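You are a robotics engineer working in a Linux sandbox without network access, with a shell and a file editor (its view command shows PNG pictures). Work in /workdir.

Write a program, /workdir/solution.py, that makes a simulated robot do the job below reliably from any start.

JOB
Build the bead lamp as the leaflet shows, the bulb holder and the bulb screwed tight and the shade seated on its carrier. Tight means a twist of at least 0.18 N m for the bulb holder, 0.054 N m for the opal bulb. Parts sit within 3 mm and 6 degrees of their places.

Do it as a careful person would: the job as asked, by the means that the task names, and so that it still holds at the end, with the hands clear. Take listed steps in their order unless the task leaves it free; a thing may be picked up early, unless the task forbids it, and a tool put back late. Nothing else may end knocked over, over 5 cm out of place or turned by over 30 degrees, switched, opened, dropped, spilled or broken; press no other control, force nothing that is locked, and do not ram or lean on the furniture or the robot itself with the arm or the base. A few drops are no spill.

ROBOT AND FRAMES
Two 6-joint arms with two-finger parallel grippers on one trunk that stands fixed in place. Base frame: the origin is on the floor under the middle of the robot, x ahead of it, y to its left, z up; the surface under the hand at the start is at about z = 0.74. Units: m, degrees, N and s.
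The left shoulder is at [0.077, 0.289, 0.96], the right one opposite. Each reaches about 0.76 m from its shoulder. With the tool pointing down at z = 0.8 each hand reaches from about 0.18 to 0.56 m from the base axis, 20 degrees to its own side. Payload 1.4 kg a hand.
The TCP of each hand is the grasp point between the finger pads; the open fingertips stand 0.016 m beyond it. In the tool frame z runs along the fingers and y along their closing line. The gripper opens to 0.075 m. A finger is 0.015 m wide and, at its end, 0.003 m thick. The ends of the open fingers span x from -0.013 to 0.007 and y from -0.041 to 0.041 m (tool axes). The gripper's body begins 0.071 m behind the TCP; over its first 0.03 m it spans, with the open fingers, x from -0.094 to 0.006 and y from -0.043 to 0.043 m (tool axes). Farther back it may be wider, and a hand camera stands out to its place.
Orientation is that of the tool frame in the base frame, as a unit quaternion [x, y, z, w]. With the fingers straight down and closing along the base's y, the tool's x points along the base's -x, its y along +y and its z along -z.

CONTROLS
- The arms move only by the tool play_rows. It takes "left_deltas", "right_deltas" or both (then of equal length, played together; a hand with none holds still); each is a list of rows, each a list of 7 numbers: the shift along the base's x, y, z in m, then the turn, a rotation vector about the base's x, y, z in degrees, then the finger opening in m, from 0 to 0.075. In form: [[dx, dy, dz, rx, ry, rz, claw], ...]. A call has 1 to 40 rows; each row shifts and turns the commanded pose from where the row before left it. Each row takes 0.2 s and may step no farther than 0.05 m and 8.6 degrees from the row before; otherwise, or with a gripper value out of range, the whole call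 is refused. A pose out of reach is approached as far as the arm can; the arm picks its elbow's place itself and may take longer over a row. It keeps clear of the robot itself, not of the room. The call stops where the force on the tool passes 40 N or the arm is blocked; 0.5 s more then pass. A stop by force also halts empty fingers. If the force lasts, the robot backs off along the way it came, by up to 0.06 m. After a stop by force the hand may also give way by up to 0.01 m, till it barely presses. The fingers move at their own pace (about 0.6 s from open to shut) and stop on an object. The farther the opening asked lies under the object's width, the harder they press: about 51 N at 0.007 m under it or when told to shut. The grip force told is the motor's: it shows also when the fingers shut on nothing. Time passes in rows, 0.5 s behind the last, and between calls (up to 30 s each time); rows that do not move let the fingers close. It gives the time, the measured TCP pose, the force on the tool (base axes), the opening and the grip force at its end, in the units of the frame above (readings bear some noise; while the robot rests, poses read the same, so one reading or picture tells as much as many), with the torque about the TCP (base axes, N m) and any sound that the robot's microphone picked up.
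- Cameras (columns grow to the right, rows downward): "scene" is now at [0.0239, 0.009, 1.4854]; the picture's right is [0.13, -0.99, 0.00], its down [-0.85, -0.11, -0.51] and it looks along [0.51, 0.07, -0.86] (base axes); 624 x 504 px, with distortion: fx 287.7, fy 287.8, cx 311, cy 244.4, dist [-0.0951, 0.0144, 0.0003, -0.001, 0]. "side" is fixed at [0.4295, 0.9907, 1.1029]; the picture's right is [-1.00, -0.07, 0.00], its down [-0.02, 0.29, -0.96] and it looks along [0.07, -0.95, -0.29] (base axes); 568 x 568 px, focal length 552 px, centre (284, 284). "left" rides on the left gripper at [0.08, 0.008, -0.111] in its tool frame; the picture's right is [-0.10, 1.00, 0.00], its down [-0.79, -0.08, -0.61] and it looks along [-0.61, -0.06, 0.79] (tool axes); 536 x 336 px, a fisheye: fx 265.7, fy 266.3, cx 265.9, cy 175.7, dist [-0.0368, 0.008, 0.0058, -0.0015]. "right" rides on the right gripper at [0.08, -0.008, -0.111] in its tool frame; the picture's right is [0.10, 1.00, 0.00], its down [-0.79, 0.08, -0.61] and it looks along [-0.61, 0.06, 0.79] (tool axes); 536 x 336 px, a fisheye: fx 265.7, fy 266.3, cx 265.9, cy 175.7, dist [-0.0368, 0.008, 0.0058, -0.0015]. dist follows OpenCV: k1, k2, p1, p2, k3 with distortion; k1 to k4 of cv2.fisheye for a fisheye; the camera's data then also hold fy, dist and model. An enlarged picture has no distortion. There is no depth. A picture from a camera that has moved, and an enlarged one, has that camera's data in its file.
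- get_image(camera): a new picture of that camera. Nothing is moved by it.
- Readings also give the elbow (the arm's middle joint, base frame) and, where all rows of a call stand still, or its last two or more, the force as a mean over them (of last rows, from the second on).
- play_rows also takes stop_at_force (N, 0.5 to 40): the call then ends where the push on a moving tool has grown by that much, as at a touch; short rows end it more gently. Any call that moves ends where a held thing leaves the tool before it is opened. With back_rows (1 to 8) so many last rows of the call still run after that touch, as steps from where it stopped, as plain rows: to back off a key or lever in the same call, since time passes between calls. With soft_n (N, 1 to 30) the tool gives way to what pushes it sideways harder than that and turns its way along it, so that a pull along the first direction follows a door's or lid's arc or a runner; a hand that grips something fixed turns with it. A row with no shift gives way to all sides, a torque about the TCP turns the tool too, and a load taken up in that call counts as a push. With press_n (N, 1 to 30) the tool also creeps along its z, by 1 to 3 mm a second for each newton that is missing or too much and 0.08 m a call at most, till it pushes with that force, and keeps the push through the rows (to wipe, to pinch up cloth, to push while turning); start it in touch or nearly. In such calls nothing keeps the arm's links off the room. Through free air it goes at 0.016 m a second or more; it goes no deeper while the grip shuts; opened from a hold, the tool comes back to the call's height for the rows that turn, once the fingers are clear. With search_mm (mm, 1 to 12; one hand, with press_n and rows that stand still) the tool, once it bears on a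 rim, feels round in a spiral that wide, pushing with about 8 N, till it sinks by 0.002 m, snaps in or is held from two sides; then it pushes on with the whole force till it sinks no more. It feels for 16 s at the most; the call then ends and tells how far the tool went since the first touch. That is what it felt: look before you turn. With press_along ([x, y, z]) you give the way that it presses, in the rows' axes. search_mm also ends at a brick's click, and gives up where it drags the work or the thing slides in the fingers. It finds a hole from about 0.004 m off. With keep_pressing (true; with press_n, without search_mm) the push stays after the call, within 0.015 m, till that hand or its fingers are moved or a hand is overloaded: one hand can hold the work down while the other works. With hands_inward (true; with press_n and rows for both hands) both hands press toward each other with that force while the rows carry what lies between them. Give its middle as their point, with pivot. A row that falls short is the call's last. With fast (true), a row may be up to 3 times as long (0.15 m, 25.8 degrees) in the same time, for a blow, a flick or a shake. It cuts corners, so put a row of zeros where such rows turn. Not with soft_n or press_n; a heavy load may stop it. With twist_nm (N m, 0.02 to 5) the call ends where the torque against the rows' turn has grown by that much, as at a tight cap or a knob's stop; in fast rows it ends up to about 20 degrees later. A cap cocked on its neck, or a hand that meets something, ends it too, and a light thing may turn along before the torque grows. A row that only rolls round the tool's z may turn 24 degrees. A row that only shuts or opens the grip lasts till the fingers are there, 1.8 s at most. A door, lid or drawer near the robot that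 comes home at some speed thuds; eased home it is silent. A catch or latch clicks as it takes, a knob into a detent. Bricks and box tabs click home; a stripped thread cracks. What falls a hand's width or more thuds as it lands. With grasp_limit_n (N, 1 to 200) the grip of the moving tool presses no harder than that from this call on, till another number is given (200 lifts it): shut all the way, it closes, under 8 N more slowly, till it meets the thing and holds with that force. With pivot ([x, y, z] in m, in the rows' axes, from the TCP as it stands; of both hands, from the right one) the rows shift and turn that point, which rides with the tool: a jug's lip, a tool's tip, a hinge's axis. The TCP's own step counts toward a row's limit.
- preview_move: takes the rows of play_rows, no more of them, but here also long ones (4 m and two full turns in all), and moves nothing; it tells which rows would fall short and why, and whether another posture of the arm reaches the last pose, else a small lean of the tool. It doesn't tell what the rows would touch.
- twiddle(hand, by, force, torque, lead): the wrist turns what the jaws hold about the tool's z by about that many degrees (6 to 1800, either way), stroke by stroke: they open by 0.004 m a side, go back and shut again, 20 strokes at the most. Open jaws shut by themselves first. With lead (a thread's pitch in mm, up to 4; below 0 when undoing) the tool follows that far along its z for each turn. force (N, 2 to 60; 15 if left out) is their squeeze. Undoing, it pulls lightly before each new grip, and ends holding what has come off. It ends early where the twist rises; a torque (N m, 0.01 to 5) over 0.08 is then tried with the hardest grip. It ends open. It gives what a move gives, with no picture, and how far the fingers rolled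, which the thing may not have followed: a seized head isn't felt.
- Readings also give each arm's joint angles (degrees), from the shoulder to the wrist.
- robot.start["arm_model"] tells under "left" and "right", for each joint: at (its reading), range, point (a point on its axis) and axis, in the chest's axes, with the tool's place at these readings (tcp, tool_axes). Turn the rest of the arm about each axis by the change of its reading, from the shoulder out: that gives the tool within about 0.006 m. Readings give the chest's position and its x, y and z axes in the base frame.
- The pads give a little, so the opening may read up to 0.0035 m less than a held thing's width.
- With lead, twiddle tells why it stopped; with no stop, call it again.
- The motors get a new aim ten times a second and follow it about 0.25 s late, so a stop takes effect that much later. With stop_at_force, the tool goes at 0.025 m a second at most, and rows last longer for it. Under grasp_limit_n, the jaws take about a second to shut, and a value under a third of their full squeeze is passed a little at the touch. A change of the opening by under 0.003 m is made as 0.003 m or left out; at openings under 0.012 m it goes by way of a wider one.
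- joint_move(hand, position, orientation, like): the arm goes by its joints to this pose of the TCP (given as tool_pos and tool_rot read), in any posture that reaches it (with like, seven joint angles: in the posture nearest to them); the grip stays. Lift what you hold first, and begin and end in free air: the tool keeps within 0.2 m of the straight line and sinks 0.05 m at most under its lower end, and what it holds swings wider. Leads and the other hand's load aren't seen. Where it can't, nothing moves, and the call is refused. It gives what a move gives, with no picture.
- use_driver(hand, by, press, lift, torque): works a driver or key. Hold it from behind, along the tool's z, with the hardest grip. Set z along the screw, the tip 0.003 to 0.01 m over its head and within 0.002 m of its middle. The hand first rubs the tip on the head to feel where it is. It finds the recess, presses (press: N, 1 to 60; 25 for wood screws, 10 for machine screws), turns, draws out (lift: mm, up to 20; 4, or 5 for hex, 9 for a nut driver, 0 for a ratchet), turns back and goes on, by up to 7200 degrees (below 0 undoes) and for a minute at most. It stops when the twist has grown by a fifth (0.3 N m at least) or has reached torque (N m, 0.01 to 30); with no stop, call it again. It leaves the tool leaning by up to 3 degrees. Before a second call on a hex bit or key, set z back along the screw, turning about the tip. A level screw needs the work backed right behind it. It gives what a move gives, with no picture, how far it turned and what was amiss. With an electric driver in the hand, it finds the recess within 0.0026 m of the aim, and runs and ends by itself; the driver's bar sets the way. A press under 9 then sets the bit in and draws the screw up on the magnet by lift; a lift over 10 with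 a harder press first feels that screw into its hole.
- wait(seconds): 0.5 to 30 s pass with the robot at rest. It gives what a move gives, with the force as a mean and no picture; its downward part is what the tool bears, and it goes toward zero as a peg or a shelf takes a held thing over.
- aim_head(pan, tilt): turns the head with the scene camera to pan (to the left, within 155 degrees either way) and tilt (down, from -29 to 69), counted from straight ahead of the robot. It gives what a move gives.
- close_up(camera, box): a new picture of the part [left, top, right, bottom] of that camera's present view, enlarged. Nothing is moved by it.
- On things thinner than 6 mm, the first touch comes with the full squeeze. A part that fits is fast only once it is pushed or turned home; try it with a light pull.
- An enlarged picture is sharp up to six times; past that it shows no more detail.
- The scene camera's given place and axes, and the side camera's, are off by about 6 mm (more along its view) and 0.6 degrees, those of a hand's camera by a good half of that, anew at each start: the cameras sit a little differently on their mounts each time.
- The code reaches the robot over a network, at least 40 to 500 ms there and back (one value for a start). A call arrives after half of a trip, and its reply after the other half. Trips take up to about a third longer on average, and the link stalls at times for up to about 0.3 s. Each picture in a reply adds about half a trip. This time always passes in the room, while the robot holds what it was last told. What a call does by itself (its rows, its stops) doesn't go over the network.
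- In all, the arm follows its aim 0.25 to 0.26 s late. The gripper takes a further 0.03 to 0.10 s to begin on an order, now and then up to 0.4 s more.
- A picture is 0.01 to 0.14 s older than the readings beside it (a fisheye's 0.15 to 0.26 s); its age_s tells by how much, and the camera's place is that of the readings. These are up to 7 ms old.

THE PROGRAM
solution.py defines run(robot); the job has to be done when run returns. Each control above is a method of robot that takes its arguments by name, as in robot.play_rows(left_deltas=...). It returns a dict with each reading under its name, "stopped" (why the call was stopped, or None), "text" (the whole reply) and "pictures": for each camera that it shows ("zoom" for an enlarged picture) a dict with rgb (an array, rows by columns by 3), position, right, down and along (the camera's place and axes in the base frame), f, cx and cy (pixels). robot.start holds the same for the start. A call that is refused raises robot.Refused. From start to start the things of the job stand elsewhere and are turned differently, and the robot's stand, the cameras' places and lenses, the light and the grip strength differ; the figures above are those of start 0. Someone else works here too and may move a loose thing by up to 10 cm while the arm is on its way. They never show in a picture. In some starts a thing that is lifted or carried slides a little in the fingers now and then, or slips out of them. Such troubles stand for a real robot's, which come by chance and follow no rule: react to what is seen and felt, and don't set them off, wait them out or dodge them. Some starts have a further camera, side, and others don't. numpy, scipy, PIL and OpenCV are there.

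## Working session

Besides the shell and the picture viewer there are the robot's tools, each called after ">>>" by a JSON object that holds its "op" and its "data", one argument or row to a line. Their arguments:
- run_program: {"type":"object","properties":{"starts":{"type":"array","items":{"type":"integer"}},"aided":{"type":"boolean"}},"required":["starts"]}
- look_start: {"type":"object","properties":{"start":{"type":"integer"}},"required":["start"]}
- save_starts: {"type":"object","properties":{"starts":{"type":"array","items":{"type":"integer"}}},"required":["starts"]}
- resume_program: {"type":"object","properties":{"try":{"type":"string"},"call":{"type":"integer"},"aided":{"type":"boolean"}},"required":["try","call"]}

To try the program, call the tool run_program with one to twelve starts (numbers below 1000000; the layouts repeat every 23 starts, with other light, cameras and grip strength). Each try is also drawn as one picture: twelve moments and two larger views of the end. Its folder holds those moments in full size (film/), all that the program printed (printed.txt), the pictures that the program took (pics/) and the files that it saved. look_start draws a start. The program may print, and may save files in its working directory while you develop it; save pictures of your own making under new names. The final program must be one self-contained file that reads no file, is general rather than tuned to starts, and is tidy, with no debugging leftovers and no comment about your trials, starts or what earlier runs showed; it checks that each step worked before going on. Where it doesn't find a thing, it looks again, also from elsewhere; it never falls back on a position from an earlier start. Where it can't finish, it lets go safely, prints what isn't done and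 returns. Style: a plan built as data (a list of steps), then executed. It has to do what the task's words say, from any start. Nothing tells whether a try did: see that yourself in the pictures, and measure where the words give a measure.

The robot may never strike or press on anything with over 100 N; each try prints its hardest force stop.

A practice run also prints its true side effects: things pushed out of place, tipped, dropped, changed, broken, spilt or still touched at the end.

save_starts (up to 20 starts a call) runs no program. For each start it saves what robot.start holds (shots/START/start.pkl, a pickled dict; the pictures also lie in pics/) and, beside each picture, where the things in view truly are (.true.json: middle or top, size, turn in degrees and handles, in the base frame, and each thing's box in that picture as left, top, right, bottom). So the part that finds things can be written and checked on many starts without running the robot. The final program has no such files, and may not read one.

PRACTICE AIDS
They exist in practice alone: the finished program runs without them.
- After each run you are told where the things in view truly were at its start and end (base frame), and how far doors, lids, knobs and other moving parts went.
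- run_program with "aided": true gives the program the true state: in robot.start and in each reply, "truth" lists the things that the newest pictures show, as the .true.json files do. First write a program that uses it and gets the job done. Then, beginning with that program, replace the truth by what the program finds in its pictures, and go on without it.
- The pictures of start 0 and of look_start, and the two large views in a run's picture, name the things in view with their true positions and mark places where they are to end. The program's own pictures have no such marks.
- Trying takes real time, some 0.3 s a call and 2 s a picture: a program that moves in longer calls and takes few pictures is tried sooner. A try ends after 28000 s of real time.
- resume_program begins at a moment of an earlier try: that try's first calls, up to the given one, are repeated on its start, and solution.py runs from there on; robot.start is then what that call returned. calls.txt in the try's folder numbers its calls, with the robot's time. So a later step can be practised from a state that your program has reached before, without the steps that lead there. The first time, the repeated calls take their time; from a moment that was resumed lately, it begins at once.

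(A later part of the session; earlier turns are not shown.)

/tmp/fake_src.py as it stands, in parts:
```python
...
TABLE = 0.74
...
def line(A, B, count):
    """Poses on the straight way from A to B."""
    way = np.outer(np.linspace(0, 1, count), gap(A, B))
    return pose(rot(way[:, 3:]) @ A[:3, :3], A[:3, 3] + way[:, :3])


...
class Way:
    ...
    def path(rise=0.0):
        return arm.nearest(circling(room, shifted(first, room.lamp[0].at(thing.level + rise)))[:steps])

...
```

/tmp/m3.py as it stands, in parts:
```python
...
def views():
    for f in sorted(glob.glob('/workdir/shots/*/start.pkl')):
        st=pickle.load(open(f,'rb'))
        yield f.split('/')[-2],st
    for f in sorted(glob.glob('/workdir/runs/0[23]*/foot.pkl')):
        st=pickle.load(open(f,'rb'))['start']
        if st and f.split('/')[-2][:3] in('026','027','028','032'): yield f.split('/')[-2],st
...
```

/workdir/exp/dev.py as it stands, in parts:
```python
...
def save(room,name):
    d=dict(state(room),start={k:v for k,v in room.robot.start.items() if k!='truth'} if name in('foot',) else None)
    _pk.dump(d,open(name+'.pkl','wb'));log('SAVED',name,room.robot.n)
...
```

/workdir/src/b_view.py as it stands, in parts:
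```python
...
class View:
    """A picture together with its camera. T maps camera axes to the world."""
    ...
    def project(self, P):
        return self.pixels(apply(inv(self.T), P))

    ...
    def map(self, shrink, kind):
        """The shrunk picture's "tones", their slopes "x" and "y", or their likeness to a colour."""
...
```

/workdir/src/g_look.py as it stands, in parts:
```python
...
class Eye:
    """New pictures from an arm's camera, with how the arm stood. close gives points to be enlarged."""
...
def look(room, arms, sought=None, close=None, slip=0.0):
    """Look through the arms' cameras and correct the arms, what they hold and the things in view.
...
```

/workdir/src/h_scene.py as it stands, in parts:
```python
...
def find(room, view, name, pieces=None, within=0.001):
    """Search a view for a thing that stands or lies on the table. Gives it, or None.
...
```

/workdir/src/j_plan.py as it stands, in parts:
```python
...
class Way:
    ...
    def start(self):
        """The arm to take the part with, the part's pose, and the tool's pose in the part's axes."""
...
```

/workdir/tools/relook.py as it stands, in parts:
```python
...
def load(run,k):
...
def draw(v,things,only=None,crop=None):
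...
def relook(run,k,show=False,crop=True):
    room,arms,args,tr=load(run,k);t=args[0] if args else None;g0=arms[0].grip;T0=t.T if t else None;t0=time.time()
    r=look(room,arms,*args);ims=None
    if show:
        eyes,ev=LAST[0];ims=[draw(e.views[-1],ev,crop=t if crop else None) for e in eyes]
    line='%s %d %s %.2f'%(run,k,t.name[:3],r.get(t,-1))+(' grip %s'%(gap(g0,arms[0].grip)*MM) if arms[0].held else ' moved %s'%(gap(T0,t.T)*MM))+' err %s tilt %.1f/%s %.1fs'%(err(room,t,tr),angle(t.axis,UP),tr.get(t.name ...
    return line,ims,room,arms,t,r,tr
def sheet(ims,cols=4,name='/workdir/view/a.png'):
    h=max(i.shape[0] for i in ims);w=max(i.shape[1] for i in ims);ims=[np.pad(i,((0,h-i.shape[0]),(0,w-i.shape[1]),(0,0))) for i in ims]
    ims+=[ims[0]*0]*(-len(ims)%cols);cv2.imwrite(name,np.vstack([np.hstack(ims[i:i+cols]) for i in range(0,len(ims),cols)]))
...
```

```bash
cd /workdir; cat src/n_run.py src/k_skills.py
```

```text
from m_screw import *

PLAN = [
    ("stand the foot", stand, "foot"),
    ("thread the blue bead", thread, "blue"),
    ("thread the cream bead", thread, "cream"),
    ("thread the red bead", thread, "red"),
    ("thread the green bead", thread, "green"),
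    ("put on the shade carrier", thread, "carrier"),
    ("screw on the bulb holder", screw, "holder"),
    ("screw in the bulb", screw, "bulb"),
    ("seat the shade", cover, "shade"),
]
TRIES = 6


def search_lamp(room, name):
    """Look from the side whether a part that is not on the table has got onto the lamp."""
    point = room.lamp[0].at(LEVELS[name][2] + 0.02)
    thing = Thing(name, SHAPES[name], pose(p=room.lamp[0].at(LEVELS[name][1])))
    for arm in sorted(room.arms, key=lambda arm: np.linalg.norm(arm.origin[:3, 3] - point)):
        room.things[name] = thing
        q = watch_posture(room, arm, point, room.other(arm).q[None])
        if q is not None:
            room.travel(arm, q)
            if seen_on_lamp(room, [arm], thing):
                return
            room.park(arm)
        del room.things[name]


def search_table(room, wanted):
    """Search the table for things through the hands' cameras, from several sides."""
    for arm, side in zip(room.arms, (1, -1)):
        for turn, out in ((-35, -10), (-15, 22), (20, 28), (50, 20), (60, -15), (10, -15)):
            q = np.radians([side * turn, out, -0.8 * out, 66, 0, 0])
            if not wanted.issubset(room.things) and room.clearance(arm, q[None], OPEN)[0] > 0.03:
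                room.travel(arm, q)
                look(room, [arm])
                find_missing(room, Eye(room, arm).views[0])
        room.park(arm)


def locate(room, name):
    """The part of this name. It is searched for if its place is not known, and so, once, is any other thing."""
    wanted = set(PATCHES) - room.lost | {name}
    if not wanted.issubset(room.things):
        survey(room)
    if name not in room.things and room.lamp:
        search_lamp(room, name)
    if not wanted.issubset(room.things):
        search_table(room, wanted)
    room.lost = set(PATCHES) - set(room.things)
    if name in room.lost:
        raise Trouble("the %s is nowhere to be seen" % name)
    return room.things[name]


def within_reach(room, name):
    """The part of this name, pushed into the open or drawn nearer if no hand can get at it."""
    for _ in range(3):
        thing = locate(room, name)
        if name == "foot" or thing in room.lamp or grasp_effort(room, thing, thing.T, around(room, thing)) < np.inf:
            break
        if name in ("carrier", "shade") or grasp_effort(room, thing, thing.T, []) < np.inf:
            nudge(room, thing)
        else:
            rake(room, thing, locate(room, "shade"))
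    return locate(room, name)


def askew(room, arm):
    """Poses of the held part on the table at whatever tilt leaves the hand upright or leaning a little."""
    thing, poses = arm.held, leaning(np.arange(-45, 46, 15)) @ arm.grip
    poses = np.array([grounded(thing, shifted(T, -apply(T, thing.middle))) for T in poses])
    return [shifted(poses, spot) for spot in free_spots(room, thing)]


def set_aside(room, arm):
    """Put the held part down: right below if there is room, and askew if it can't be set straight."""
    thing = arm.held
    if room.lamp and np.linalg.norm(off_axis(room, thing)) < 0.04:
        rise = max(0.0, LEVELS[thing.name][0] + 0.03 - thing.level)
        arm.follow(arm.nearest(line(arm.T, shifted(arm.T, rise * UP), 8)[1:]), 0.3)
    room.park(room.other(arm))
    below = at_rest(thing)
    free = elbow_room(room, apply(below, thing.dots), around(room, thing)).min()
    for poses, most in (([below[None]] * int(free > 0.01), 15), (stops(room, thing), 15), (askew(room, arm), np.inf)):
        if poses:
            poses = np.vstack(poses)
            tilts = np.degrees(np.arccos(poses[:, 2, 2:3].clip(-1, 1))) - PATCHES[thing.name][3]
            P, cost = best_leaving(room, arm, poses, 0.2 * np.abs(tilts).min(1))
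            if cost < most:
                return put_down(room, arm, P)
    raise Trouble("there is no place to put the %s down" % thing.name)


def free_hand(room, arm):
    """Put down what a hand holds, and open it."""
    if arm.held is not None:
        set_aside(room, arm)
    elif arm.claw < OPEN:
        arm.model.burden(False)
        arm.set_claw(min(OPEN, arm.opening + 0.025) if arm.claw == 0 else arm.claw)
        arm.back_off(0.03)
        arm.set_claw(OPEN)


def recover(room):
    """Free the hands and take a fresh look at everything."""
    for arm in room.arms:
        free_hand(room, arm)
    survey(room)


def report(trouble):
    print("Trouble: %s." % trouble)


def perform(room, action, name):
    """Do one step of the plan, starting it afresh where it goes wrong. Gives whether it is done."""
    for attempt in range(TRIES):
        try:
            if room.head is None:
                begin(room)
            elif attempt:
                recover(room)
            action(room, within_reach(room, name))
            return True
        except Exception as trouble:
            report(trouble)
    return False


def withdraw(room):
    """Leave both hands empty and clear of the table."""
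    for action, arm in itertools.product((free_hand, Room.park), room.arms):
        for _ in range(2):
            try:
                action(room, arm)
                break
            except Exception as trouble:
                report(trouble)


def execute(room, steps):
    for number, (_, action, name) in enumerate(steps):
        if not perform(room, action, name):
            print("Given up. Not done: %s." % ", ".join(step[0] for step in steps[number:]))
            break
    else:
        print("The lamp is built.")
    withdraw(room)


def run(robot):
    execute(Room(robot), PLAN)
from j_plan import *


def surround(thing, grow=1.6):
    return thing.centre + grow * (apply(thing.T, thing.dots) - thing.centre)


def at_rest(thing):
    """The pose in which a thing comes to rest when it is let go on the table."""
    tilt = angle(thing.axis, UP)
    tilt -= min(PATCHES[thing.name][3][:1 if thing.name == "bulb" else None], key=lambda rest: abs(rest - tilt))
    R = about(unit(np.cross(thing.axis, UP)), math.radians(tilt))
    return grounded(thing, turned(thing.T, R, thing.at(PATCHES[thing.name][1])))


def see_held(room, arms, slip, close=None):
    """Measure how the first arm holds its part. Gives the shares of all things in view."""
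    thing = arms[0].held
    if close is None and thing.radius < 0.06:
        close = surround(thing)
    for slip in (slip, 0.012):
        shares = look(room, arms, thing, close, slip)
        if shares.get(thing, 0.0) > 0.45:
            return shares
    raise Trouble("the %s doesn't show in the fingers" % thing.name)


def take(room, arm, thing, P, G):
    """Take a part, whose pose is P, with the tool at G in its axes. False if it turns out to lie elsewhere."""
    height, _, width, force = GRIPS[thing.name]
    room.park(room.other(arm))
    thing.T, arm.claw = P, OPEN
    room.travel(arm, arm.solve(backed(P @ G, BACK))[0])
    for back, thing.doubt in ((0.03, 0.006), (0.0, 0.002)):
        close = surround(thing) if not upright(P) else None
        if look(room, [arm], thing, close).get(thing, 0.0) < 0.5:
            raise Trouble("the %s is not where it was" % thing.name)
        if np.linalg.norm(gap(P, thing.T) * [1, 1, 1, 0.06, 0.06, 0.06]) > 0.015:
            return False
        arm.claw = gape(thing.name)
        arm.move(backed(thing.T @ G, back), 0.5 if back else 0.3, free=bool(back), rest=2 if back else 1)
    arm.settle(thing.T @ G, 0.0012)
    arm.set_claw(0.0, force)
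    if not width - 0.006 < arm.opening < width + 0.004:
        raise Trouble("the fingers missed the %s" % thing.name)
    T = arm.T
    arm.held, arm.grip, arm.width = thing, inv(T) @ thing.T, arm.opening
    if thing in room.lamp:
        room.lamp.remove(thing)
    if thing.name == "foot":
        arm.model.burden(True)
        arm.move(arm.T, push=9 * UP, free=False)
    arm.move(shifted(T, 0.04 * UP), 0.4, rest=2)
    see_held(room, [arm], 0.003)
    if thing.name in BEADS + ("bulb",) and apply(arm.grip, height * UP)[2] > 0.0125:
        raise Trouble("the %s has slid to the fingertips" % thing.name)
    return True


def let_go(arm):
    thing, arm.held = arm.held, None
    arm.set_claw(gape(thing.name))
    if thing.name == "foot":
        arm.model.burden(False)
    arm.back_off(0.04)


def put_down(room, arm, P):
    """Put the held part on the table at pose P."""
    thing = arm.held
    heavy = thing.name == "foot"
    room.travel(arm, arm.solve(shifted(P @ inv(arm.grip), 0.035 * UP))[0], 0.5 if heavy else 1.0, heavy)
    see_held(room, [arm], 0.003)
    P = grounded(thing, straightened(thing, P[:3, 2], P[:3, 3]))
    T = P @ inv(arm.grip)
    T = shifted(T, sunk(T, gape(thing.name)) * UP)
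    arm.move(shifted(T, 0.006 * UP), 0.3)
    if heavy:
        arm.bias *= 0
    else:
        arm.settle(shifted(T, 0.006 * UP), 0.0015)
    arm.move(shifted(T, (0.0 if heavy else -0.002) * UP), 0.15, push=np.zeros(3), free=False)
    let_go(arm)
    thing.T, thing.doubt = at_rest(thing), 0.006
    close = surround(thing) if not upright(P) else None
    if look(room, [arm], thing, close).get(thing, 0.0) < 0.5:
        raise Trouble("the %s did not stay where it was put" % thing.name)


def fetch(room, thing, goal):
    """Get a part into a hand that can take it to its goal, by way of stops on the table. Gives that arm."""
    for _ in range(7):
        way, arm = Way(room, thing, goal), room.bearer(thing)
        if arm is None:
            arm, P, G = way.start()
            if not take(room, arm, thing, P, G):
                continue
        stop = way.onward(arm)
        if stop is None:
            return arm
        put_down(room, arm, stop)
    raise Trouble("the %s can't be got into a fitting grip" % thing.name)


def bring(room, thing, poses):
    """Move a part to the easiest of these poses on the table."""
    arm = fetch(room, thing, lambda arm, grips: table_effort(room, arm, thing, poses, grips, DROP))
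    put_down(room, arm, best_leaving(room, arm, poses)[0])


def grasp_effort(room, thing, P, others):
    """The least effort of getting a hand to a part at pose P between these other things."""
    T = (alike(thing.name, P)[None] @ grasps(thing.name)[:, None]).reshape(-1, 4, 4)
    stages = np.array([T, backed(T, BACK / 2), backed(T, BACK), shifted(T, 0.03 * UP)])
    return min(effort(room, arm, stages, gape(thing.name), others, 3).min() for arm in room.arms)


def pushes(room, thing):
    """Ways to push a part over the table with the shut fingers: their cost, the arm, the tool's pose and the shift."""
    others, dots = around(room, thing), apply(thing.T, thing.dots)
    aim, tools = thing.at(PATCHES[thing.name][1]), backed(leaning(np.arange(-60, 61, 10)), 0.016)
    for way in SPINS[:, :3, 0]:
        tip = (aim + (((dots - aim) @ way).min() - 0.014) * way) * [1, 1, 0] + TABLE * UP
        T = shifted(tools[np.abs(tools[:, :3, 1] @ way) > 0.6], tip)
        T = shifted(T, (sunk(T, 0.0)[:, None].clip(0, 0.009) + 0.003) * UP)
        stages = np.array([T, backed(T, BACK / 2), backed(T, BACK)])
        costs = np.array([effort(room, arm, stages, 0.0, others + [thing], 3) for arm in room.arms])
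        costs -= 8 * np.abs(T[:, :3, 1] @ way) + 3 * abs(way @ thing.axis)
        for length in (0.03, 0.06, 0.09, 0.12):
            steps = np.outer(length - np.array([0.02, 0.01, 0.0]), way)
            free = [elbow_room(room, dots + step, others, (0.0,)).min() for step in steps]
            if min(free) < -0.007 or np.isinf(costs).all():
                break
            stages = np.array([shifted(T, step + 0.012 * way) for step in steps[1:]])
            costs += np.array([effort(room, arm, stages, 0.0, others, 2) for arm in room.arms]) / 4
            side, best = np.unravel_index(costs.argmin(), costs.shape)
            after = min(grasp_effort(room, thing, shifted(thing.T, steps[-1]), others), 30)
            yield costs.min() + after + 300 * max(0.04 - free[-1], 0), room.arms[side], T[best], steps[-1] + 0.012 * way


def nudge(room, thing):
    """Push a part that is hemmed in out into the open."""
    cost, arm, T, push = min(pushes(room, thing), key=lambda way: way[0], default=[np.inf] * 4)
    if np.isinf(cost):
        raise Trouble("no hand can get at the %s" % thing.name)
    G = inv(thing.T) @ T
    room.park(room.other(arm))
    arm.set_claw(0.0, 15)
    room.travel(arm, arm.solve(backed(T, BACK))[0])
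    for back, thing.doubt in ((0.03, 0.006), (0.0, 0.002)):
        look(room, [arm], thing)
        arm.move(backed(thing.T @ G, back), 0.3, rest=2)
    arm.move(shifted(thing.T @ G, push), 0.1, free=False)
    del room.things[thing.name]
    arm.move(shifted(arm.T, -0.008 * unit(push)), 0.2)
    arm.back_off(BACK)
    arm.set_claw(OPEN)


def rake(room, thing, shade):
    """Draw a part that is out of reach nearer, with the shade put over it like a cup."""
    others = [other for other in around(room, thing) if other is not shade]
    ways = np.vstack([length * SPINS[:, :3, 0] for length in (0.08, 0.11, 0.14, 0.18)])
    starts = thing.centre * [1, 1, 0] + TABLE * UP + (0.062 - thing.radius) * unit(ways)
    ends = starts + ways - 0.045 * unit(ways)
    free = np.min([elbow_room(room, starts + t * ways, others) for t in np.linspace(0, 1, 6)], 0)
    reach = np.min([np.linalg.norm(ends[:, :2] - arm.origin[:2, 3], axis=1) for arm in room.arms], 0)
    best = np.argmin(reach.clip(0.5) + 0.3 * np.linalg.norm(ways, axis=1) + 5 * (0.1 - free).clip(0))
    start, end = starts[best], starts[best] + ways[best]
    if free[best] < 0.082:
        raise Trouble("the %s is out of the hands' reach" % thing.name)

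    def goal(arm, grips):
        T = np.array([pose(p=point) @ SPINS @ grips[:, None] for point in (start, end)])
        return effort(room, arm, np.vstack([T, shifted(T, 0.07 * UP)]), OPEN, others, 2)

    arm = fetch(room, shade, goal)
    P = pose(p=start + 0.07 * UP) @ SPINS[goal(arm, inv(arm.grip)[None]).argmin()]
    room.travel(arm, arm.solve(P @ inv(arm.grip))[0])
    see_held(room, [arm], 0.003)
    for point in (start + 0.006 * UP, end + 0.006 * UP, end + 0.07 * UP):
        T = straightened(shade, UP, point) @ inv(arm.grip)
        arm.move(T, 0.2, rest=3)
        arm.settle(T, 0.002, shade.at(0))
        thing.T = shifted(thing.T, (shade.at(0) - 0.045 * unit(end - start) - thing.centre) * [1, 1, 0])
    poses = np.vstack(stops(room, shade))
    bring(room, shade, poses[np.linalg.norm(poses[:, :3, 3] - thing.centre, axis=1) > 0.2])
    del room.things[thing.name]


def stand(room, foot):
    """Stand the foot where both arms can work on the lamp, first clearing away the parts that lie there."""
    here = foot.T[None, :3, 3] * [1, 1, 0] + TABLE * UP
    points = np.vstack([here, places(room, 0.01)])
    costs = site_costs(room, points)
    costs[0] += np.inf if room.bearer(foot) else -CLEARING
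    room.site = points[costs.argmin()]
    for thing in around(room, foot):
        if thing.name in GRIPS and crowding(thing, room.site[None])[0] > CLEARING and not room.bearer(foot):
            bring(room, thing, np.vstack(stops(room, thing)))
    if costs.argmin() > 0:
        bring(room, foot, alike("foot", pose(p=room.site)))
    if site_costs(room, foot.T[None, :3, 3])[0] > costs.min() + 12:
        raise Trouble("the foot does not stand where it should")
    room.lamp, room.site = [foot], None
```

```bash
cd /workdir; rm -f view/a.png; python3 -c "
from PIL import Image
im=Image.open('runs/040_start159/look001.jpg');print(im.size);im.save('view/a.png')"; cat src/f_room.py; cat tools/relook.py
```

```text
(536, 336)
from e_arm import *

READY = np.radians([0, -15, -15, 80, 0, 0])
PARKED = {"left": np.radians([55, -15, 22, 80, 0, 0]), "right": np.radians([-40, -15, 22, 80, 0, 0])}


def trunk():
    """The robot's platform, neck and shoulders: boxes (x from, x to, y, half width, z from, z to) in mm."""
    boxes = [(-200, 165, 0, 420, 600, 895), (-200, 30, 0, 60, 895, 1600),
             (5, 107, -289, 52, 895, 1010), (5, 107, 289, 52, 895, 1010)]
    return Thing("trunk", [prism([(a, low), (b, low), (b, high), (a, high)], y - half, y + half, None)
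                           for a, b, y, half, low, high in boxes])


def hand_balls(opening):
    """Balls (x, y, z, radius) in tool axes that cover a hand with the room it should keep."""
    finger = [(-5, 1, 15.5, 2.5), (2.5, 1, 15.5, 2.5), (-11.5, 1.5, 12, 2.5), (5.5, 1.5, 12, 2.5), (-3, 2, 4, 3),
              (-19, 2.5, 0, 4), (5, 3, -2, 4.5), (-30, 3, -14, 5), (-11, 4, -14, 6), (3, 5, -17, 7), (-42, 4, -28, 6),
              (-19, 6, -32, 8), (1, 8, -34, 9), (-56, 6, -44, 8), (-28, 9, -50, 11), (0, 13, -52, 12),
              (-73, 6, -53, 8), (-89, 3, -57, 7), (-89, 16, -57, 7), (-40, 15, -62, 12), (-2, 17, -66, 13)]
    balls = [(x, side * (500 * opening + y), z, r) for x, y, z, r in finger for side in (1, -1)]
    balls += [(x, y, -82, 16) for x in np.linspace(-83, -4, 5) for y in np.linspace(-34, 34, 4)]
    balls += [(x, y, -72, 5) for x in (-93, 5) for y in (-42, -14, 14, 42)]
    balls += [(-44, y, -105, 40) for y in (-25, 25)] + [(-44, 0, -135, 45), (-44, 0, -170, 52)]
    balls += [(x, 0, -122, 19) for x in (10, 35, 60)] + [(89, y, -122, 24) for y in (-9, 9)]
    return np.array(balls) / 1000


def arm_balls(arm, q, opening):
    """Centres and radii of the balls that cover an arm in each of these postures."""
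    T, points, _ = chain(q)
    hand = hand_balls(opening)
    links = [points[:, i] + t * (points[:, i + 1] - points[:, i])
             for i, t in ((1, 0.7), (2, 0), (2, 0.25), (2, 0.5), (2, 0.75), (3, 0), (3, 0.5))]
    centres = np.concatenate([apply(T @ arm.model.tool, hand[:, :3]), np.stack(links, 1)], 1)
    return apply(arm.model.base, centres), np.r_[hand[:, 3], [0.055] * len(links)]


class Room:
    """What stands where, and the arms' ways through it."""

    def __init__(self, robot):
        self.robot = robot
        self.arms = [Arm(robot, side) for side in ("right", "left")]
        self.things, self.lamp, self.lost = {}, [], set()
        self.fixtures = [trunk()]
        self.front, self.head, self.site = 0.3, None, None
        self.random = np.random.default_rng(0)

    def other(self, arm):
        return self.arms[arm is self.arms[0]]

    def bearer(self, thing):
        return next((arm for arm in self.arms if arm.held is thing), None)

    def square_up(self):
        """Set the things flat on the table, and the lamp's parts on its axis: on their seats, unless still unscrewed."""
        for thing in self.standing():
            if thing not in self.lamp[1:]:
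                axis = thing.axis if abs(thing.axis[2]) < 0.98 else np.sign(thing.axis[2]) * UP
                thing.T = grounded(thing, straightened(thing, axis, thing.at(0)))
        for thing in self.lamp[1:]:
            if thing.name != "shade":
                level = thing.level if thing.name in SCREWED and not thing.tight else LEVELS[thing.name][2]
                thing.T = straightened(thing, UP, self.lamp[0].at(level))
        for arm in self.arms:
            arm.square_grip()

    def standing(self):
        """The things that no hand holds."""
        return [t for t in self.things.values() if self.bearer(t) is None]

    def clearance(self, arm, q, opening, load=None, things=None, floor=0.0):
        """The free room (m) round an arm in each posture. A load is a thing with its pose in tool axes.

        The table counts as that much farther off as floor says."""
        centres, radii = arm_balls(arm, q, opening)
        if load is not None:
            thing, grip = load
            centres = np.concatenate([centres, apply(arm.model.forward(q) @ grip, thing.dots)], 1)
            radii = np.r_[radii, np.zeros(len(thing.dots))]
        points = centres.reshape(-1, 3)
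        free = np.minimum(points[:, 2] - TABLE + floor, 0.72 - np.abs(points[:, 1] - 0.07))
        low, high = points.min(0) - 0.1, points.max(0) + 0.1
        if things is None:
            things = [thing for thing in self.things.values() if thing is not arm.held]
        for thing in things + self.fixtures:
            if (thing.centre + thing.radius > low).all() and (thing.centre - thing.radius < high).all():
                free = np.minimum(free, thing.distance(points, 0.1))
        return (free.reshape(len(q), -1) - radii).min(1)

    def apart(self, arm, q, posture=None):
        """How far an arm in each posture stays from the other arm, as it stands or in the given posture.

        The robot itself keeps its cuffs well apart; once it has balked, it is left more room."""
        other = self.other(arm)
        mine, a = arm_balls(arm, q, arm.opening)
        theirs, b = arm_balls(other, (other.q if posture is None else posture)[None], other.opening)
        cuffs = np.linalg.norm(mine[:, -2] - theirs[0, -2], axis=1) - 0.225
        mine, a, theirs, b = mine[:, a > 0.011], a[a > 0.011], theirs[0, b > 0.011], b[b > 0.011]
        free = (np.linalg.norm(mine[:, :, None] - theirs, axis=3) - a[:, None] - b).min((1, 2))
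        return np.minimum(free, cuffs) - 0.025 * (arm.balked or other.balked)

    def raised(self, arm, q, rise):
        T = arm.model.forward(q)
        out = (T[:3, 3] - arm.origin[:3, 3]) * [1, 1, 0]
        pull = np.clip(np.linalg.norm(out) - 0.38, -rise / 3, rise / 2)
        return np.clip(arm.solve(shifted(T, rise * UP - pull * unit(out)))[0], LOWEST + 0.06, HIGHEST - 0.06)

    def ways(self, arm, start, goal):
        """Lists of postures by way of which an arm might go, the simplest first."""
        yield [start, goal]
        for rise in (0.05, 0.1, 0.16, 0.24):
            a, b = self.raised(arm, start, rise), self.raised(arm, goal, rise)
            yield [start, self.raised(arm, (start + goal) / 2, rise), goal]
            yield [start, a, goal]
            yield [start, b, goal]
            yield [start, a, b, goal]
        a, b = (np.r_[q[0], READY[1:4], q[4:]] for q in (start, goal))
        yield [start, a, b, goal]
        for _ in range(60):
            via = [self.raised(arm, q, self.random.uniform(0, 0.25)) + self.random.normal(0, 0.2, 6) for q in (start, goal)]
            yield [start, *np.clip(via, LOWEST + 0.06, HIGHEST - 0.06), goal]

    def route(self, arm, goal, upright=False):
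        """A clear path of postures from where an arm is to the goal, or None."""
        load = None if arm.held is None else (arm.held, arm.grip)
        best, best_score = None, -1.0
        for way in self.ways(arm, arm.q, goal):
            path = np.vstack([np.linspace(a, b, int(np.abs(b - a).max() / 0.05) + 2) for a, b in zip(way, way[1:])])
            T = arm.model.forward(path)
            free = np.minimum(self.clearance(arm, path, arm.opening, load), self.apart(arm, path) - 0.02)
            ends = [min(0.7 * free[k], free[k] - 0.003) + 0.2 * np.linalg.norm(T[:, :3, 3] - T[k, :3, 3], axis=1)
                    for k in (0, -1)]
            score = (free - np.minimum(np.minimum(*ends), 0.028)).min()
            if upright:
                score = min(score, ((T @ arm.grip)[:, 2, 2].min() - 0.975) / 4)
            if score > best_score and free.min() > min(0.004, free[0] - 0.003, max(free[-1], 0.0) - 0.003):
                best, best_score = path, score
            if best_score >= 0:
                break
        return best

    def travel(self, arm, goal, pace=1.0, upright=False):
        """Take an arm to a posture, round whatever is in its way."""
        path = self.route(arm, goal, upright)
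        if path is None:
            raise Trouble("the %s arm has no clear way" % arm.side)
        stopped = arm.follow(path, pace)
        if stopped:
            raise Trouble("the %s arm was stopped on its way: %s" % (arm.side, stopped))

    def park(self, arm):
        if np.abs(arm.q - PARKED[arm.side]).max() > 0.15:
            self.travel(arm, PARKED[arm.side])
"""Offline replay of logged looks."""
import sys,os,time,pickle,glob,re,json
os.environ['OMP_NUM_THREADS']='1';os.environ['OPENBLAS_NUM_THREADS']='1'
import numpy as np
_src='\n'.join(re.sub(r'^from [a-z]_\w+ import \*\n','',open(f).read(),flags=re.M) for f in sorted(glob.glob(os.environ.get('SRC','/workdir/src')+'/[a-z]_*.py')))
exec(compile(_src,'src','exec'));cv2.setNumThreads(1)
np.set_printoptions(precision=1,suppress=True,linewidth=170)
MM=np.array([1e3,1e3,1e3,57.3,57.3,57.3])
HH=dict(foot=85,blue=19,cream=16.5,red=14.5,green=12,carrier=8,shade=66,holder=21,bulb=35,block=11)
def _pic(f):
    d=json.load(open(f[:-4]+'.json'));d['rgb']=cv2.imread(f)[:,:,::-1];return d
class Tape:
    def __init__(s,run,n):
        fs=[f for f in sorted(glob.glob('/workdir/runs/%s/pics/*.png'%run),key=lambda f:int(os.path.basename(f).split('_')[0])) if not os.path.basename(f).startswith('000')]
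        s.fs=fs[sum(int(l.split()[0])<=n and l.split()[3] in('get_image','close_up') for l in open('/workdir/runs/%s/calls.txt'%run)):]
        s.start=pickle.load(open('/workdir/runs/%s/foot.pkl'%run,'rb'))['start']
    def get_image(s,camera):
        while not s.fs[0].endswith('_%s.png'%camera): s.fs.pop(0)
        return dict(pictures={camera:_pic(s.fs.pop(0))})
    def close_up(s,camera,box):
        assert 'zoom' in s.fs[0],s.fs[0]
        return dict(pictures={'zoom':_pic(s.fs.pop(0))})
def load(run,k):
    d=pickle.load(open('/workdir/runs/%s/look%03d.pkl'%(run,k),'rb'));room=Room(Tape(run,d['n']))
    room.things={n:Thing(n,SHAPES[n],T) for n,T in d['things'].items()};room.lamp=[room.things[n] for n in d['lamp']];room.front=d['front'];room.head=d['head']
    for n,t in room.things.items(): t.doubt,t.tight=d['doubts'][n],n in d.get('tight',[])
    room.fixtures+=[Thing('leaflet',[Piece(p,None)],T) for p,T in d['fixtures']]
    for a,s in zip(room.arms,d['arms']):
        a.model.x,a.model.P=s.pop('x'),s.pop('P');h=s.pop('held');a.__dict__.update(s);a.held=room.things[h] if h else None
    arms=[a for s in d['sides'] for a in room.arms if a.side==s]
    return room,arms,[room.things[x] if isinstance(x,str) else x for x in d['args']],d['truth']
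LAST=[None];_match=match
def match(room,eyes,*a,**k):
    r=_match(room,eyes,*a,**k);LAST[0]=eyes,r[1];return r
def draw(v,things,only=None,crop=None):
    im=(255*(v.rgb[:,:,::-1]/255.)**0.8).astype(np.uint8).copy();k=1
    if crop is not None:
        uv=v.project(apply(crop.T,crop.dots));c=(uv.min(0)+uv.max(0))/2;h=0.65*(uv.max(0)-uv.min(0)).max();k=200/h
        M=np.array([[k,0,200-k*c[0]],[0,k,200-k*c[1]]]);im=cv2.warpAffine(im,M,(400,400),flags=cv2.INTER_CUBIC)
    for t in things:
        if t.name=='hand' or only and t is not only: continue
        P,uv,nr,col=outline(v,t,things)
        if len(P)<1: continue
        gain=v.f/np.linalg.norm(P.mean(0)-v.T[:3,3]);o,q=snap(v,uv,nr,col,max(2.5,0.0006*gain),gain,0.7*(t.name in BEADS))
        for p,oo,qq in zip(uv,o,q):
            if crop is not None: p=M@np.r_[p,1]
            cv2.circle(im,tuple(int(x) for x in (p*16)),18,(0,255,0) if qq>0.3 else (0,0,255) if qq<0.1 else (0,200,255),-1,cv2.LINE_AA,4)
    return im
def err(room,t,tr):
    """Estimate less truth, against the foot if it is seen."""
    if t.name not in tr: return np.full(3,np.nan)
    e=t.at(HH[t.name]/1e3)-np.array(tr[t.name]['centre'])
    if 'foot' in tr and t.name!='foot': e=e-(room.things['foot'].at(0.085)-tr['foot']['centre'])
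    return 1e3*e
def relook(run,k,show=False,crop=True):
    room,arms,args,tr=load(run,k);t=args[0] if args else None;g0=arms[0].grip;T0=t.T if t else None;t0=time.time()
    r=look(room,arms,*args);ims=None
    if show:
        eyes,ev=LAST[0];ims=[draw(e.views[-1],ev,crop=t if crop else None) for e in eyes]
    line='%s %d %s %.2f'%(run,k,t.name[:3],r.get(t,-1))+(' grip %s'%(gap(g0,arms[0].grip)*MM) if arms[0].held else ' moved %s'%(gap(T0,t.T)*MM))+' err %s tilt %.1f/%s %.1fs'%(err(room,t,tr),angle(t.axis,UP),tr.get(t.name,{}).get('tilt'),time.time()-t0)
    return line,ims,room,arms,t,r,tr
def sheet(ims,cols=4,name='/workdir/view/a.png'):
    h=max(i.shape[0] for i in ims);w=max(i.shape[1] for i in ims);ims=[np.pad(i,((0,h-i.shape[0]),(0,w-i.shape[1]),(0,0))) for i in ims]
    ims+=[ims[0]*0]*(-len(ims)%cols);cv2.imwrite(name,np.vstack([np.hstack(ims[i:i+cols]) for i in range(0,len(ims),cols)]))
if __name__=='__main__':
    ims=[]
    for a in sys.argv[1:]:
        run,ks=a.split(':')
        for k in ks.split(','):
            r=relook(run,int(k),True,not os.environ.get('FULL'));print(r[0]);ims+=r[1]
    sheet(ims,int(os.environ.get('COLS',4)))
```

View /workdir/view/a.png

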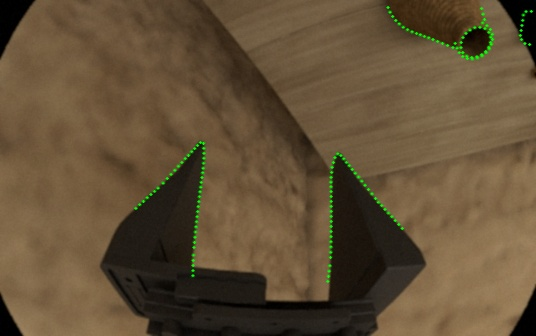

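```bash
cd /workdir; cat tools/resurvey.py; cat > /tmp/edges.py <<'EOF'
import sys;sys.path.insert(0,'/workdir/tools')
from relook import *
np.set_printoptions(precision=3)
ims=[];ys=[]
for s in sorted(map(int,os.listdir('/workdir/shots'))):
    for f in glob.glob('/workdir/shots/%d/pics/*scene.true.json'%s):
        d=json.load(open(f))
        if s==0: print(str(d)[:600])
        th=d['things'] if isinstance(d,dict) else d
        for t in th:
            c=t.get('centre') or t.get('top')
            ys.append((t['name'],c[0],c[1]))
for n in sorted(set(y[0] for y in ys)):
    a=np.array([y[1:] for y in ys if y[0]==n]);print(n,a.min(0),a.max(0))
for s in (0,1,2,3,4,5,100,101,102,103,104,159):
    st=pickle.load(open('/workdir/shots/%d/start.pkl'%s,'rb'));v=View(st['pictures']['scene'],'scene')
    x,y=np.meshgrid(np.arange(1.1,0.05,-0.004),np.arange(0.95,-0.85,-0.004),indexing='ij')
    P=np.dstack([x,y,np.full(x.shape,TABLE)]);uv=v.project(P.reshape(-1,3)).reshape(x.shape+(2,)).astype(np.float32)
    im=cv2.remap(v.rgb.astype(np.uint8)[:,:,::-1].copy(),uv[...,0],uv[...,1],cv2.INTER_LINEAR)
    for yy in (-0.6,-0.5,0.6,0.7,0.76): cv2.line(im,(int((0.95-yy)/0.004),0),(int((0.95-yy)/0.004),400),(0,255,0),1)
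    ims.append(im)
sheet(ims,3)
EOF
rm -f view/a.png; python3 /tmp/edges.py
```

```text
"""Offline replay of a run's first survey."""
import sys;sys.path.insert(0,'/workdir/tools')
from relook import *
from relook import _pic
class Tape2(Tape):
    def __init__(s,run):
        fs=[f for f in sorted(glob.glob('/workdir/runs/%s/pics/*.png'%run),key=lambda f:int(os.path.basename(f).split('_')[0])) if not os.path.basename(f).startswith('000')]
        s.fs=fs;s.start=pickle.load(open('/workdir/shots/0/start.pkl','rb'))
def first_view(run):
    room=Room(Tape2(run))
    for a in room.arms: a.motors=a.command=PARKED[a.side]
    view=scene_view(room.robot);view.table=table_tone(view,room,[]);first_survey(room,view)
    return room,viewTraceback (most recent call last):
  File "/tmp/edges.py", line 5, in <module>
    for s in sorted(map(int,os.listdir('/workdir/shots'))):
             ~~~~~~^^^^^^^^^^^^^^^^^^^^^^^^^^^^^^^^^^^^^^^
ValueError: invalid literal for int() with base 10: 'layout7.pkl'
```

View /workdir/view/a.png

```text
The path /workdir/view/a.png does not exist. Please provide a valid path.
```

```bash
cd /workdir; sed -i "s/sorted(map(int,os.listdir('\/workdir\/shots')))/sorted(int(x) for x in os.listdir('\/workdir\/shots') if x.isdigit())/" /tmp/edges.py; python3 /tmp/edges.py
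```

```text
{'time_s': 0.0, 'things': [{'name': 'weighted lamp foot', 'centre': [0.561, 0.004, 0.825], 'size': [0.132, 0.132, 0.17], 'yaw': 55.0, 'tilt': 0, 'foot_top_z': [0.74, 0.91], 'box': [316, 182, 358, 238]}, {'name': 'blue lamp bead', 'centre': [0.383, 0.142, 0.759], 'size': [0.058, 0.058, 0.038], 'yaw': 161.0, 'tilt': 0, 'foot_top_z': [0.74, 0.778], 'box': [272, 251, 292, 272]}, {'name': 'cream lamp bead', 'centre': [0.41, 0.046, 0.756], 'size': [0.052, 0.052, 0.033], 'yaw': -107.0, 'tilt': 0, 'foot_top_z': [0.74, 0.773], 'box': [308, 248, 326, 267]}, {'name': 'red lamp bead', 'centre': [0.645, 0.
blue lamp bead [0.269 0.019] [0.642 0.364]
brass shade carrier [0.373 0.316] [0.541 0.59 ]
bulb holder [ 0.293 -0.358] [0.678 0.216]
coiled rope shade [ 0.265 -0.458] [ 0.654 -0.139]
cream lamp bead [ 0.302 -0.205] [0.645 0.386]
drilled bulb block [ 0.42 -0.28] [0.57 0.02]
green lamp bead [ 0.275 -0.141] [0.715 0.36 ]
leaflet [0.666 0.335] [0.707 0.444]
opal bulb [ 0.258 -0.236] [0.75  0.082]
red lamp bead [0.222 0.042] [0.645 0.317]
weighted lamp foot [ 0.291 -0.124] [0.613 0.224]
```

View /workdir/view/a.png

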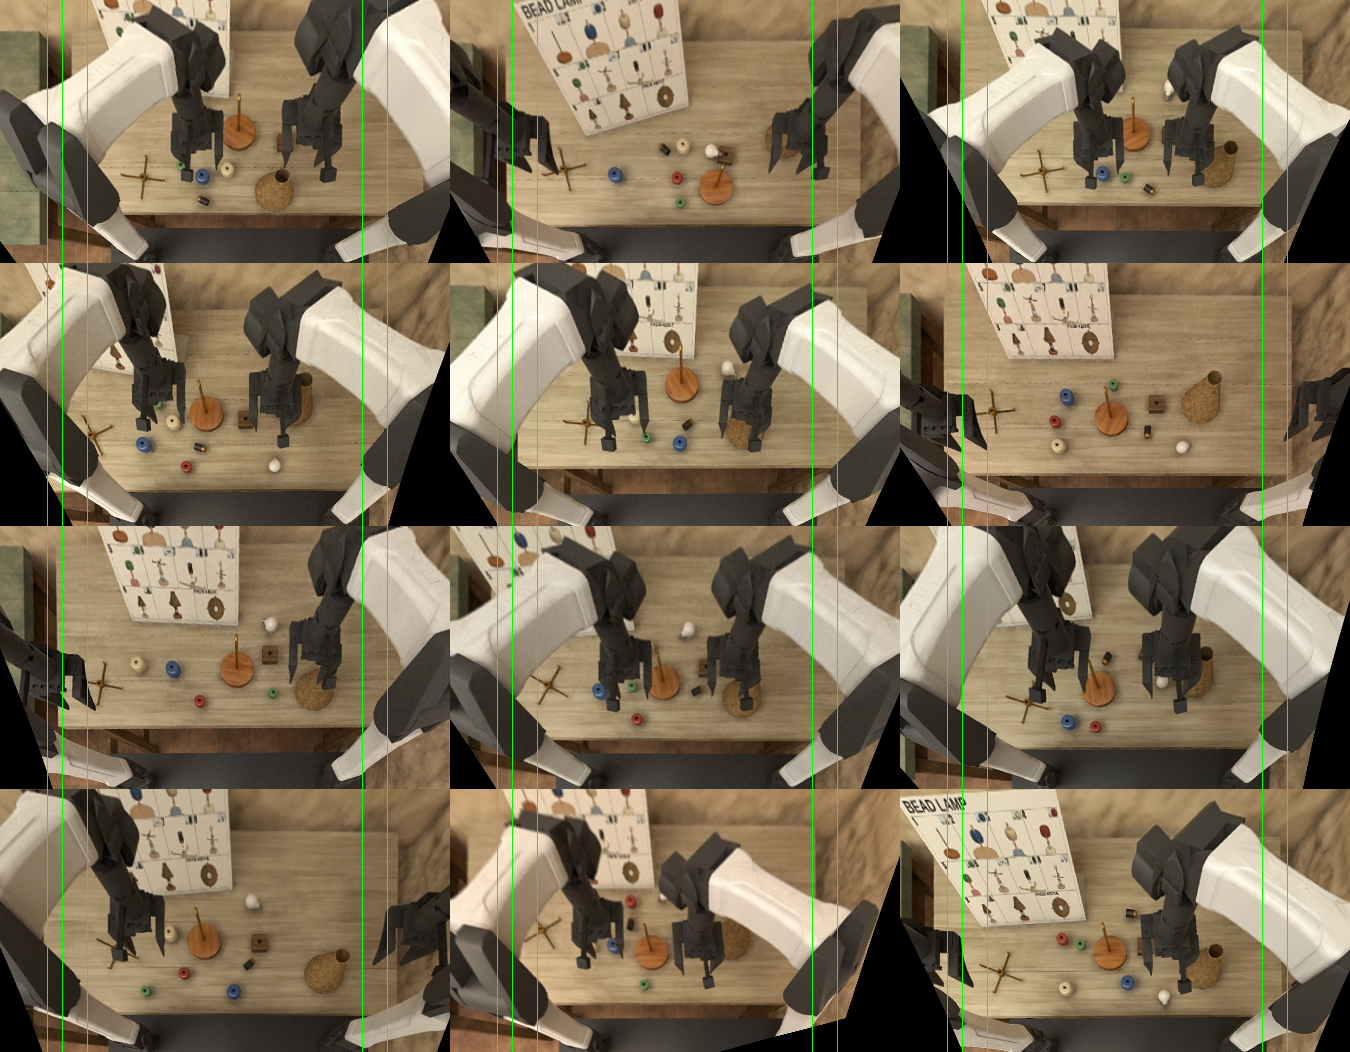

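```bash
cd /workdir; sed -n 20,42p runs/040_start159/calls.txt | cut -c1-150; ls runs/040_start159/pics | sort -n | sed -n 15,45p; cat > /tmp/gh.py <<'EOF'
import sys;sys.path.insert(0,'/workdir/tools')
from relook import *
np.set_printoptions(precision=3)
room,arms,args,tr=load('040_start159',1)
look(room,arms,*args)
eye=Eye(room,arms[0]);v=eye.views[0]
zs=[];_enl=enlarge
import relook
def enl(*a):
    z=_enl(*a);zs.append(z);return z
relook.enlarge=enl
_ref=refine
def ref(view,thing,*a):
    r=_ref(view,thing,*a);print(thing.centre,r);return r
relook.refine=ref
t=find(room,v,'bulb');print(t and t.centre)
ims=[draw(v,[t])]+[draw(z,[t]) for z in zs]
sheet(ims,3)
EOF
rm -f view/a.png; python3 /tmp/gh.py
```

```text
20 30.2 s close_up
21 30.7 s close_up
22 33.5 s play_rows
23 33.8 s get_image
24 34.4 s get_image
25 35.2 s close_up
26 36.2 s close_up
27 37.4 s close_up
28 38.5 s close_up
29 39.6 s close_up
30 41.1 s close_up
31 41.8 s close_up
32 42.4 s close_up
33 43.1 s close_up
34 43.7 s close_up
35 44.5 s close_up
36 45.2 s close_up
37 46.1 s close_up
38 46.7 s close_up
39 47.6 s close_up
40 50.4 s play_rows
41 50.7 s get_image
42 51.3 s get_image
011_zoom.json
011_zoom.png
012_zoom.json
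012_zoom.png
013_zoom.json
013_zoom.png
014_zoom.json
014_zoom.png
015_zoom.json
015_zoom.png
016_zoom.json
016_zoom.png
017_scene.json
017_scene.png
018_zoom.json
018_zoom.png
019_zoom.json
019_zoom.png
020_zoom.json
020_zoom.png
021_zoom.json
021_zoom.png
022_zoom.json
022_zoom.png
023_zoom.json
023_zoom.png
026_right.json
026_right.png
027_right.json
027_right.png
028_zoom.json
[ 0.408 -0.157  0.758] (0.1694915254237288, 59)
[ 0.428 -0.154  0.758] (0.275, 40)
[ 0.443 -0.148  0.758] (0.574468085106383, 47)
[ 0.425 -0.155  0.758] (0.15384615384615385, 39)
[ 0.333 -0.543  0.758] (0.21951219512195122, 123)
[ 0.336 -0.551  0.758] (0.37815126050420167, 119)
[ 0.336 -0.551  0.758] (0.4132231404958678, 121)
[ 0.337 -0.551  0.758] (0.4, 120)
[ 0.232 -0.602  0.758] (0.7471264367816092, 87)
[ 0.253 -0.596  0.758] (0.7213114754098361, 122)
[ 0.256 -0.599  0.758] (0.6885245901639344, 122)
[ 0.233 -0.599  0.758] (0.611764705882353, 85)
[ 0.248 -0.598  0.758] (0.6880733944954128, 109)
[ 0.248 -0.584  0.758] (0.7471264367816092, 87)
[ 0.247 -0.584  0.758] (0.6588235294117647, 85)
[ 0.244 -0.584  0.758] (0.6265060240963856, 83)
[ 0.506 -0.542  0.758] (0.29292929292929293, 99)
[ 0.509 -0.55   0.758] (0.36082474226804123, 97)
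[ 0.526 -0.548  0.758] (0.4146341463414634, 82)
[ 0.511 -0.55   0.758] (0.4158415841584158, 101)
[ 0.253 -0.596  0.758]
```

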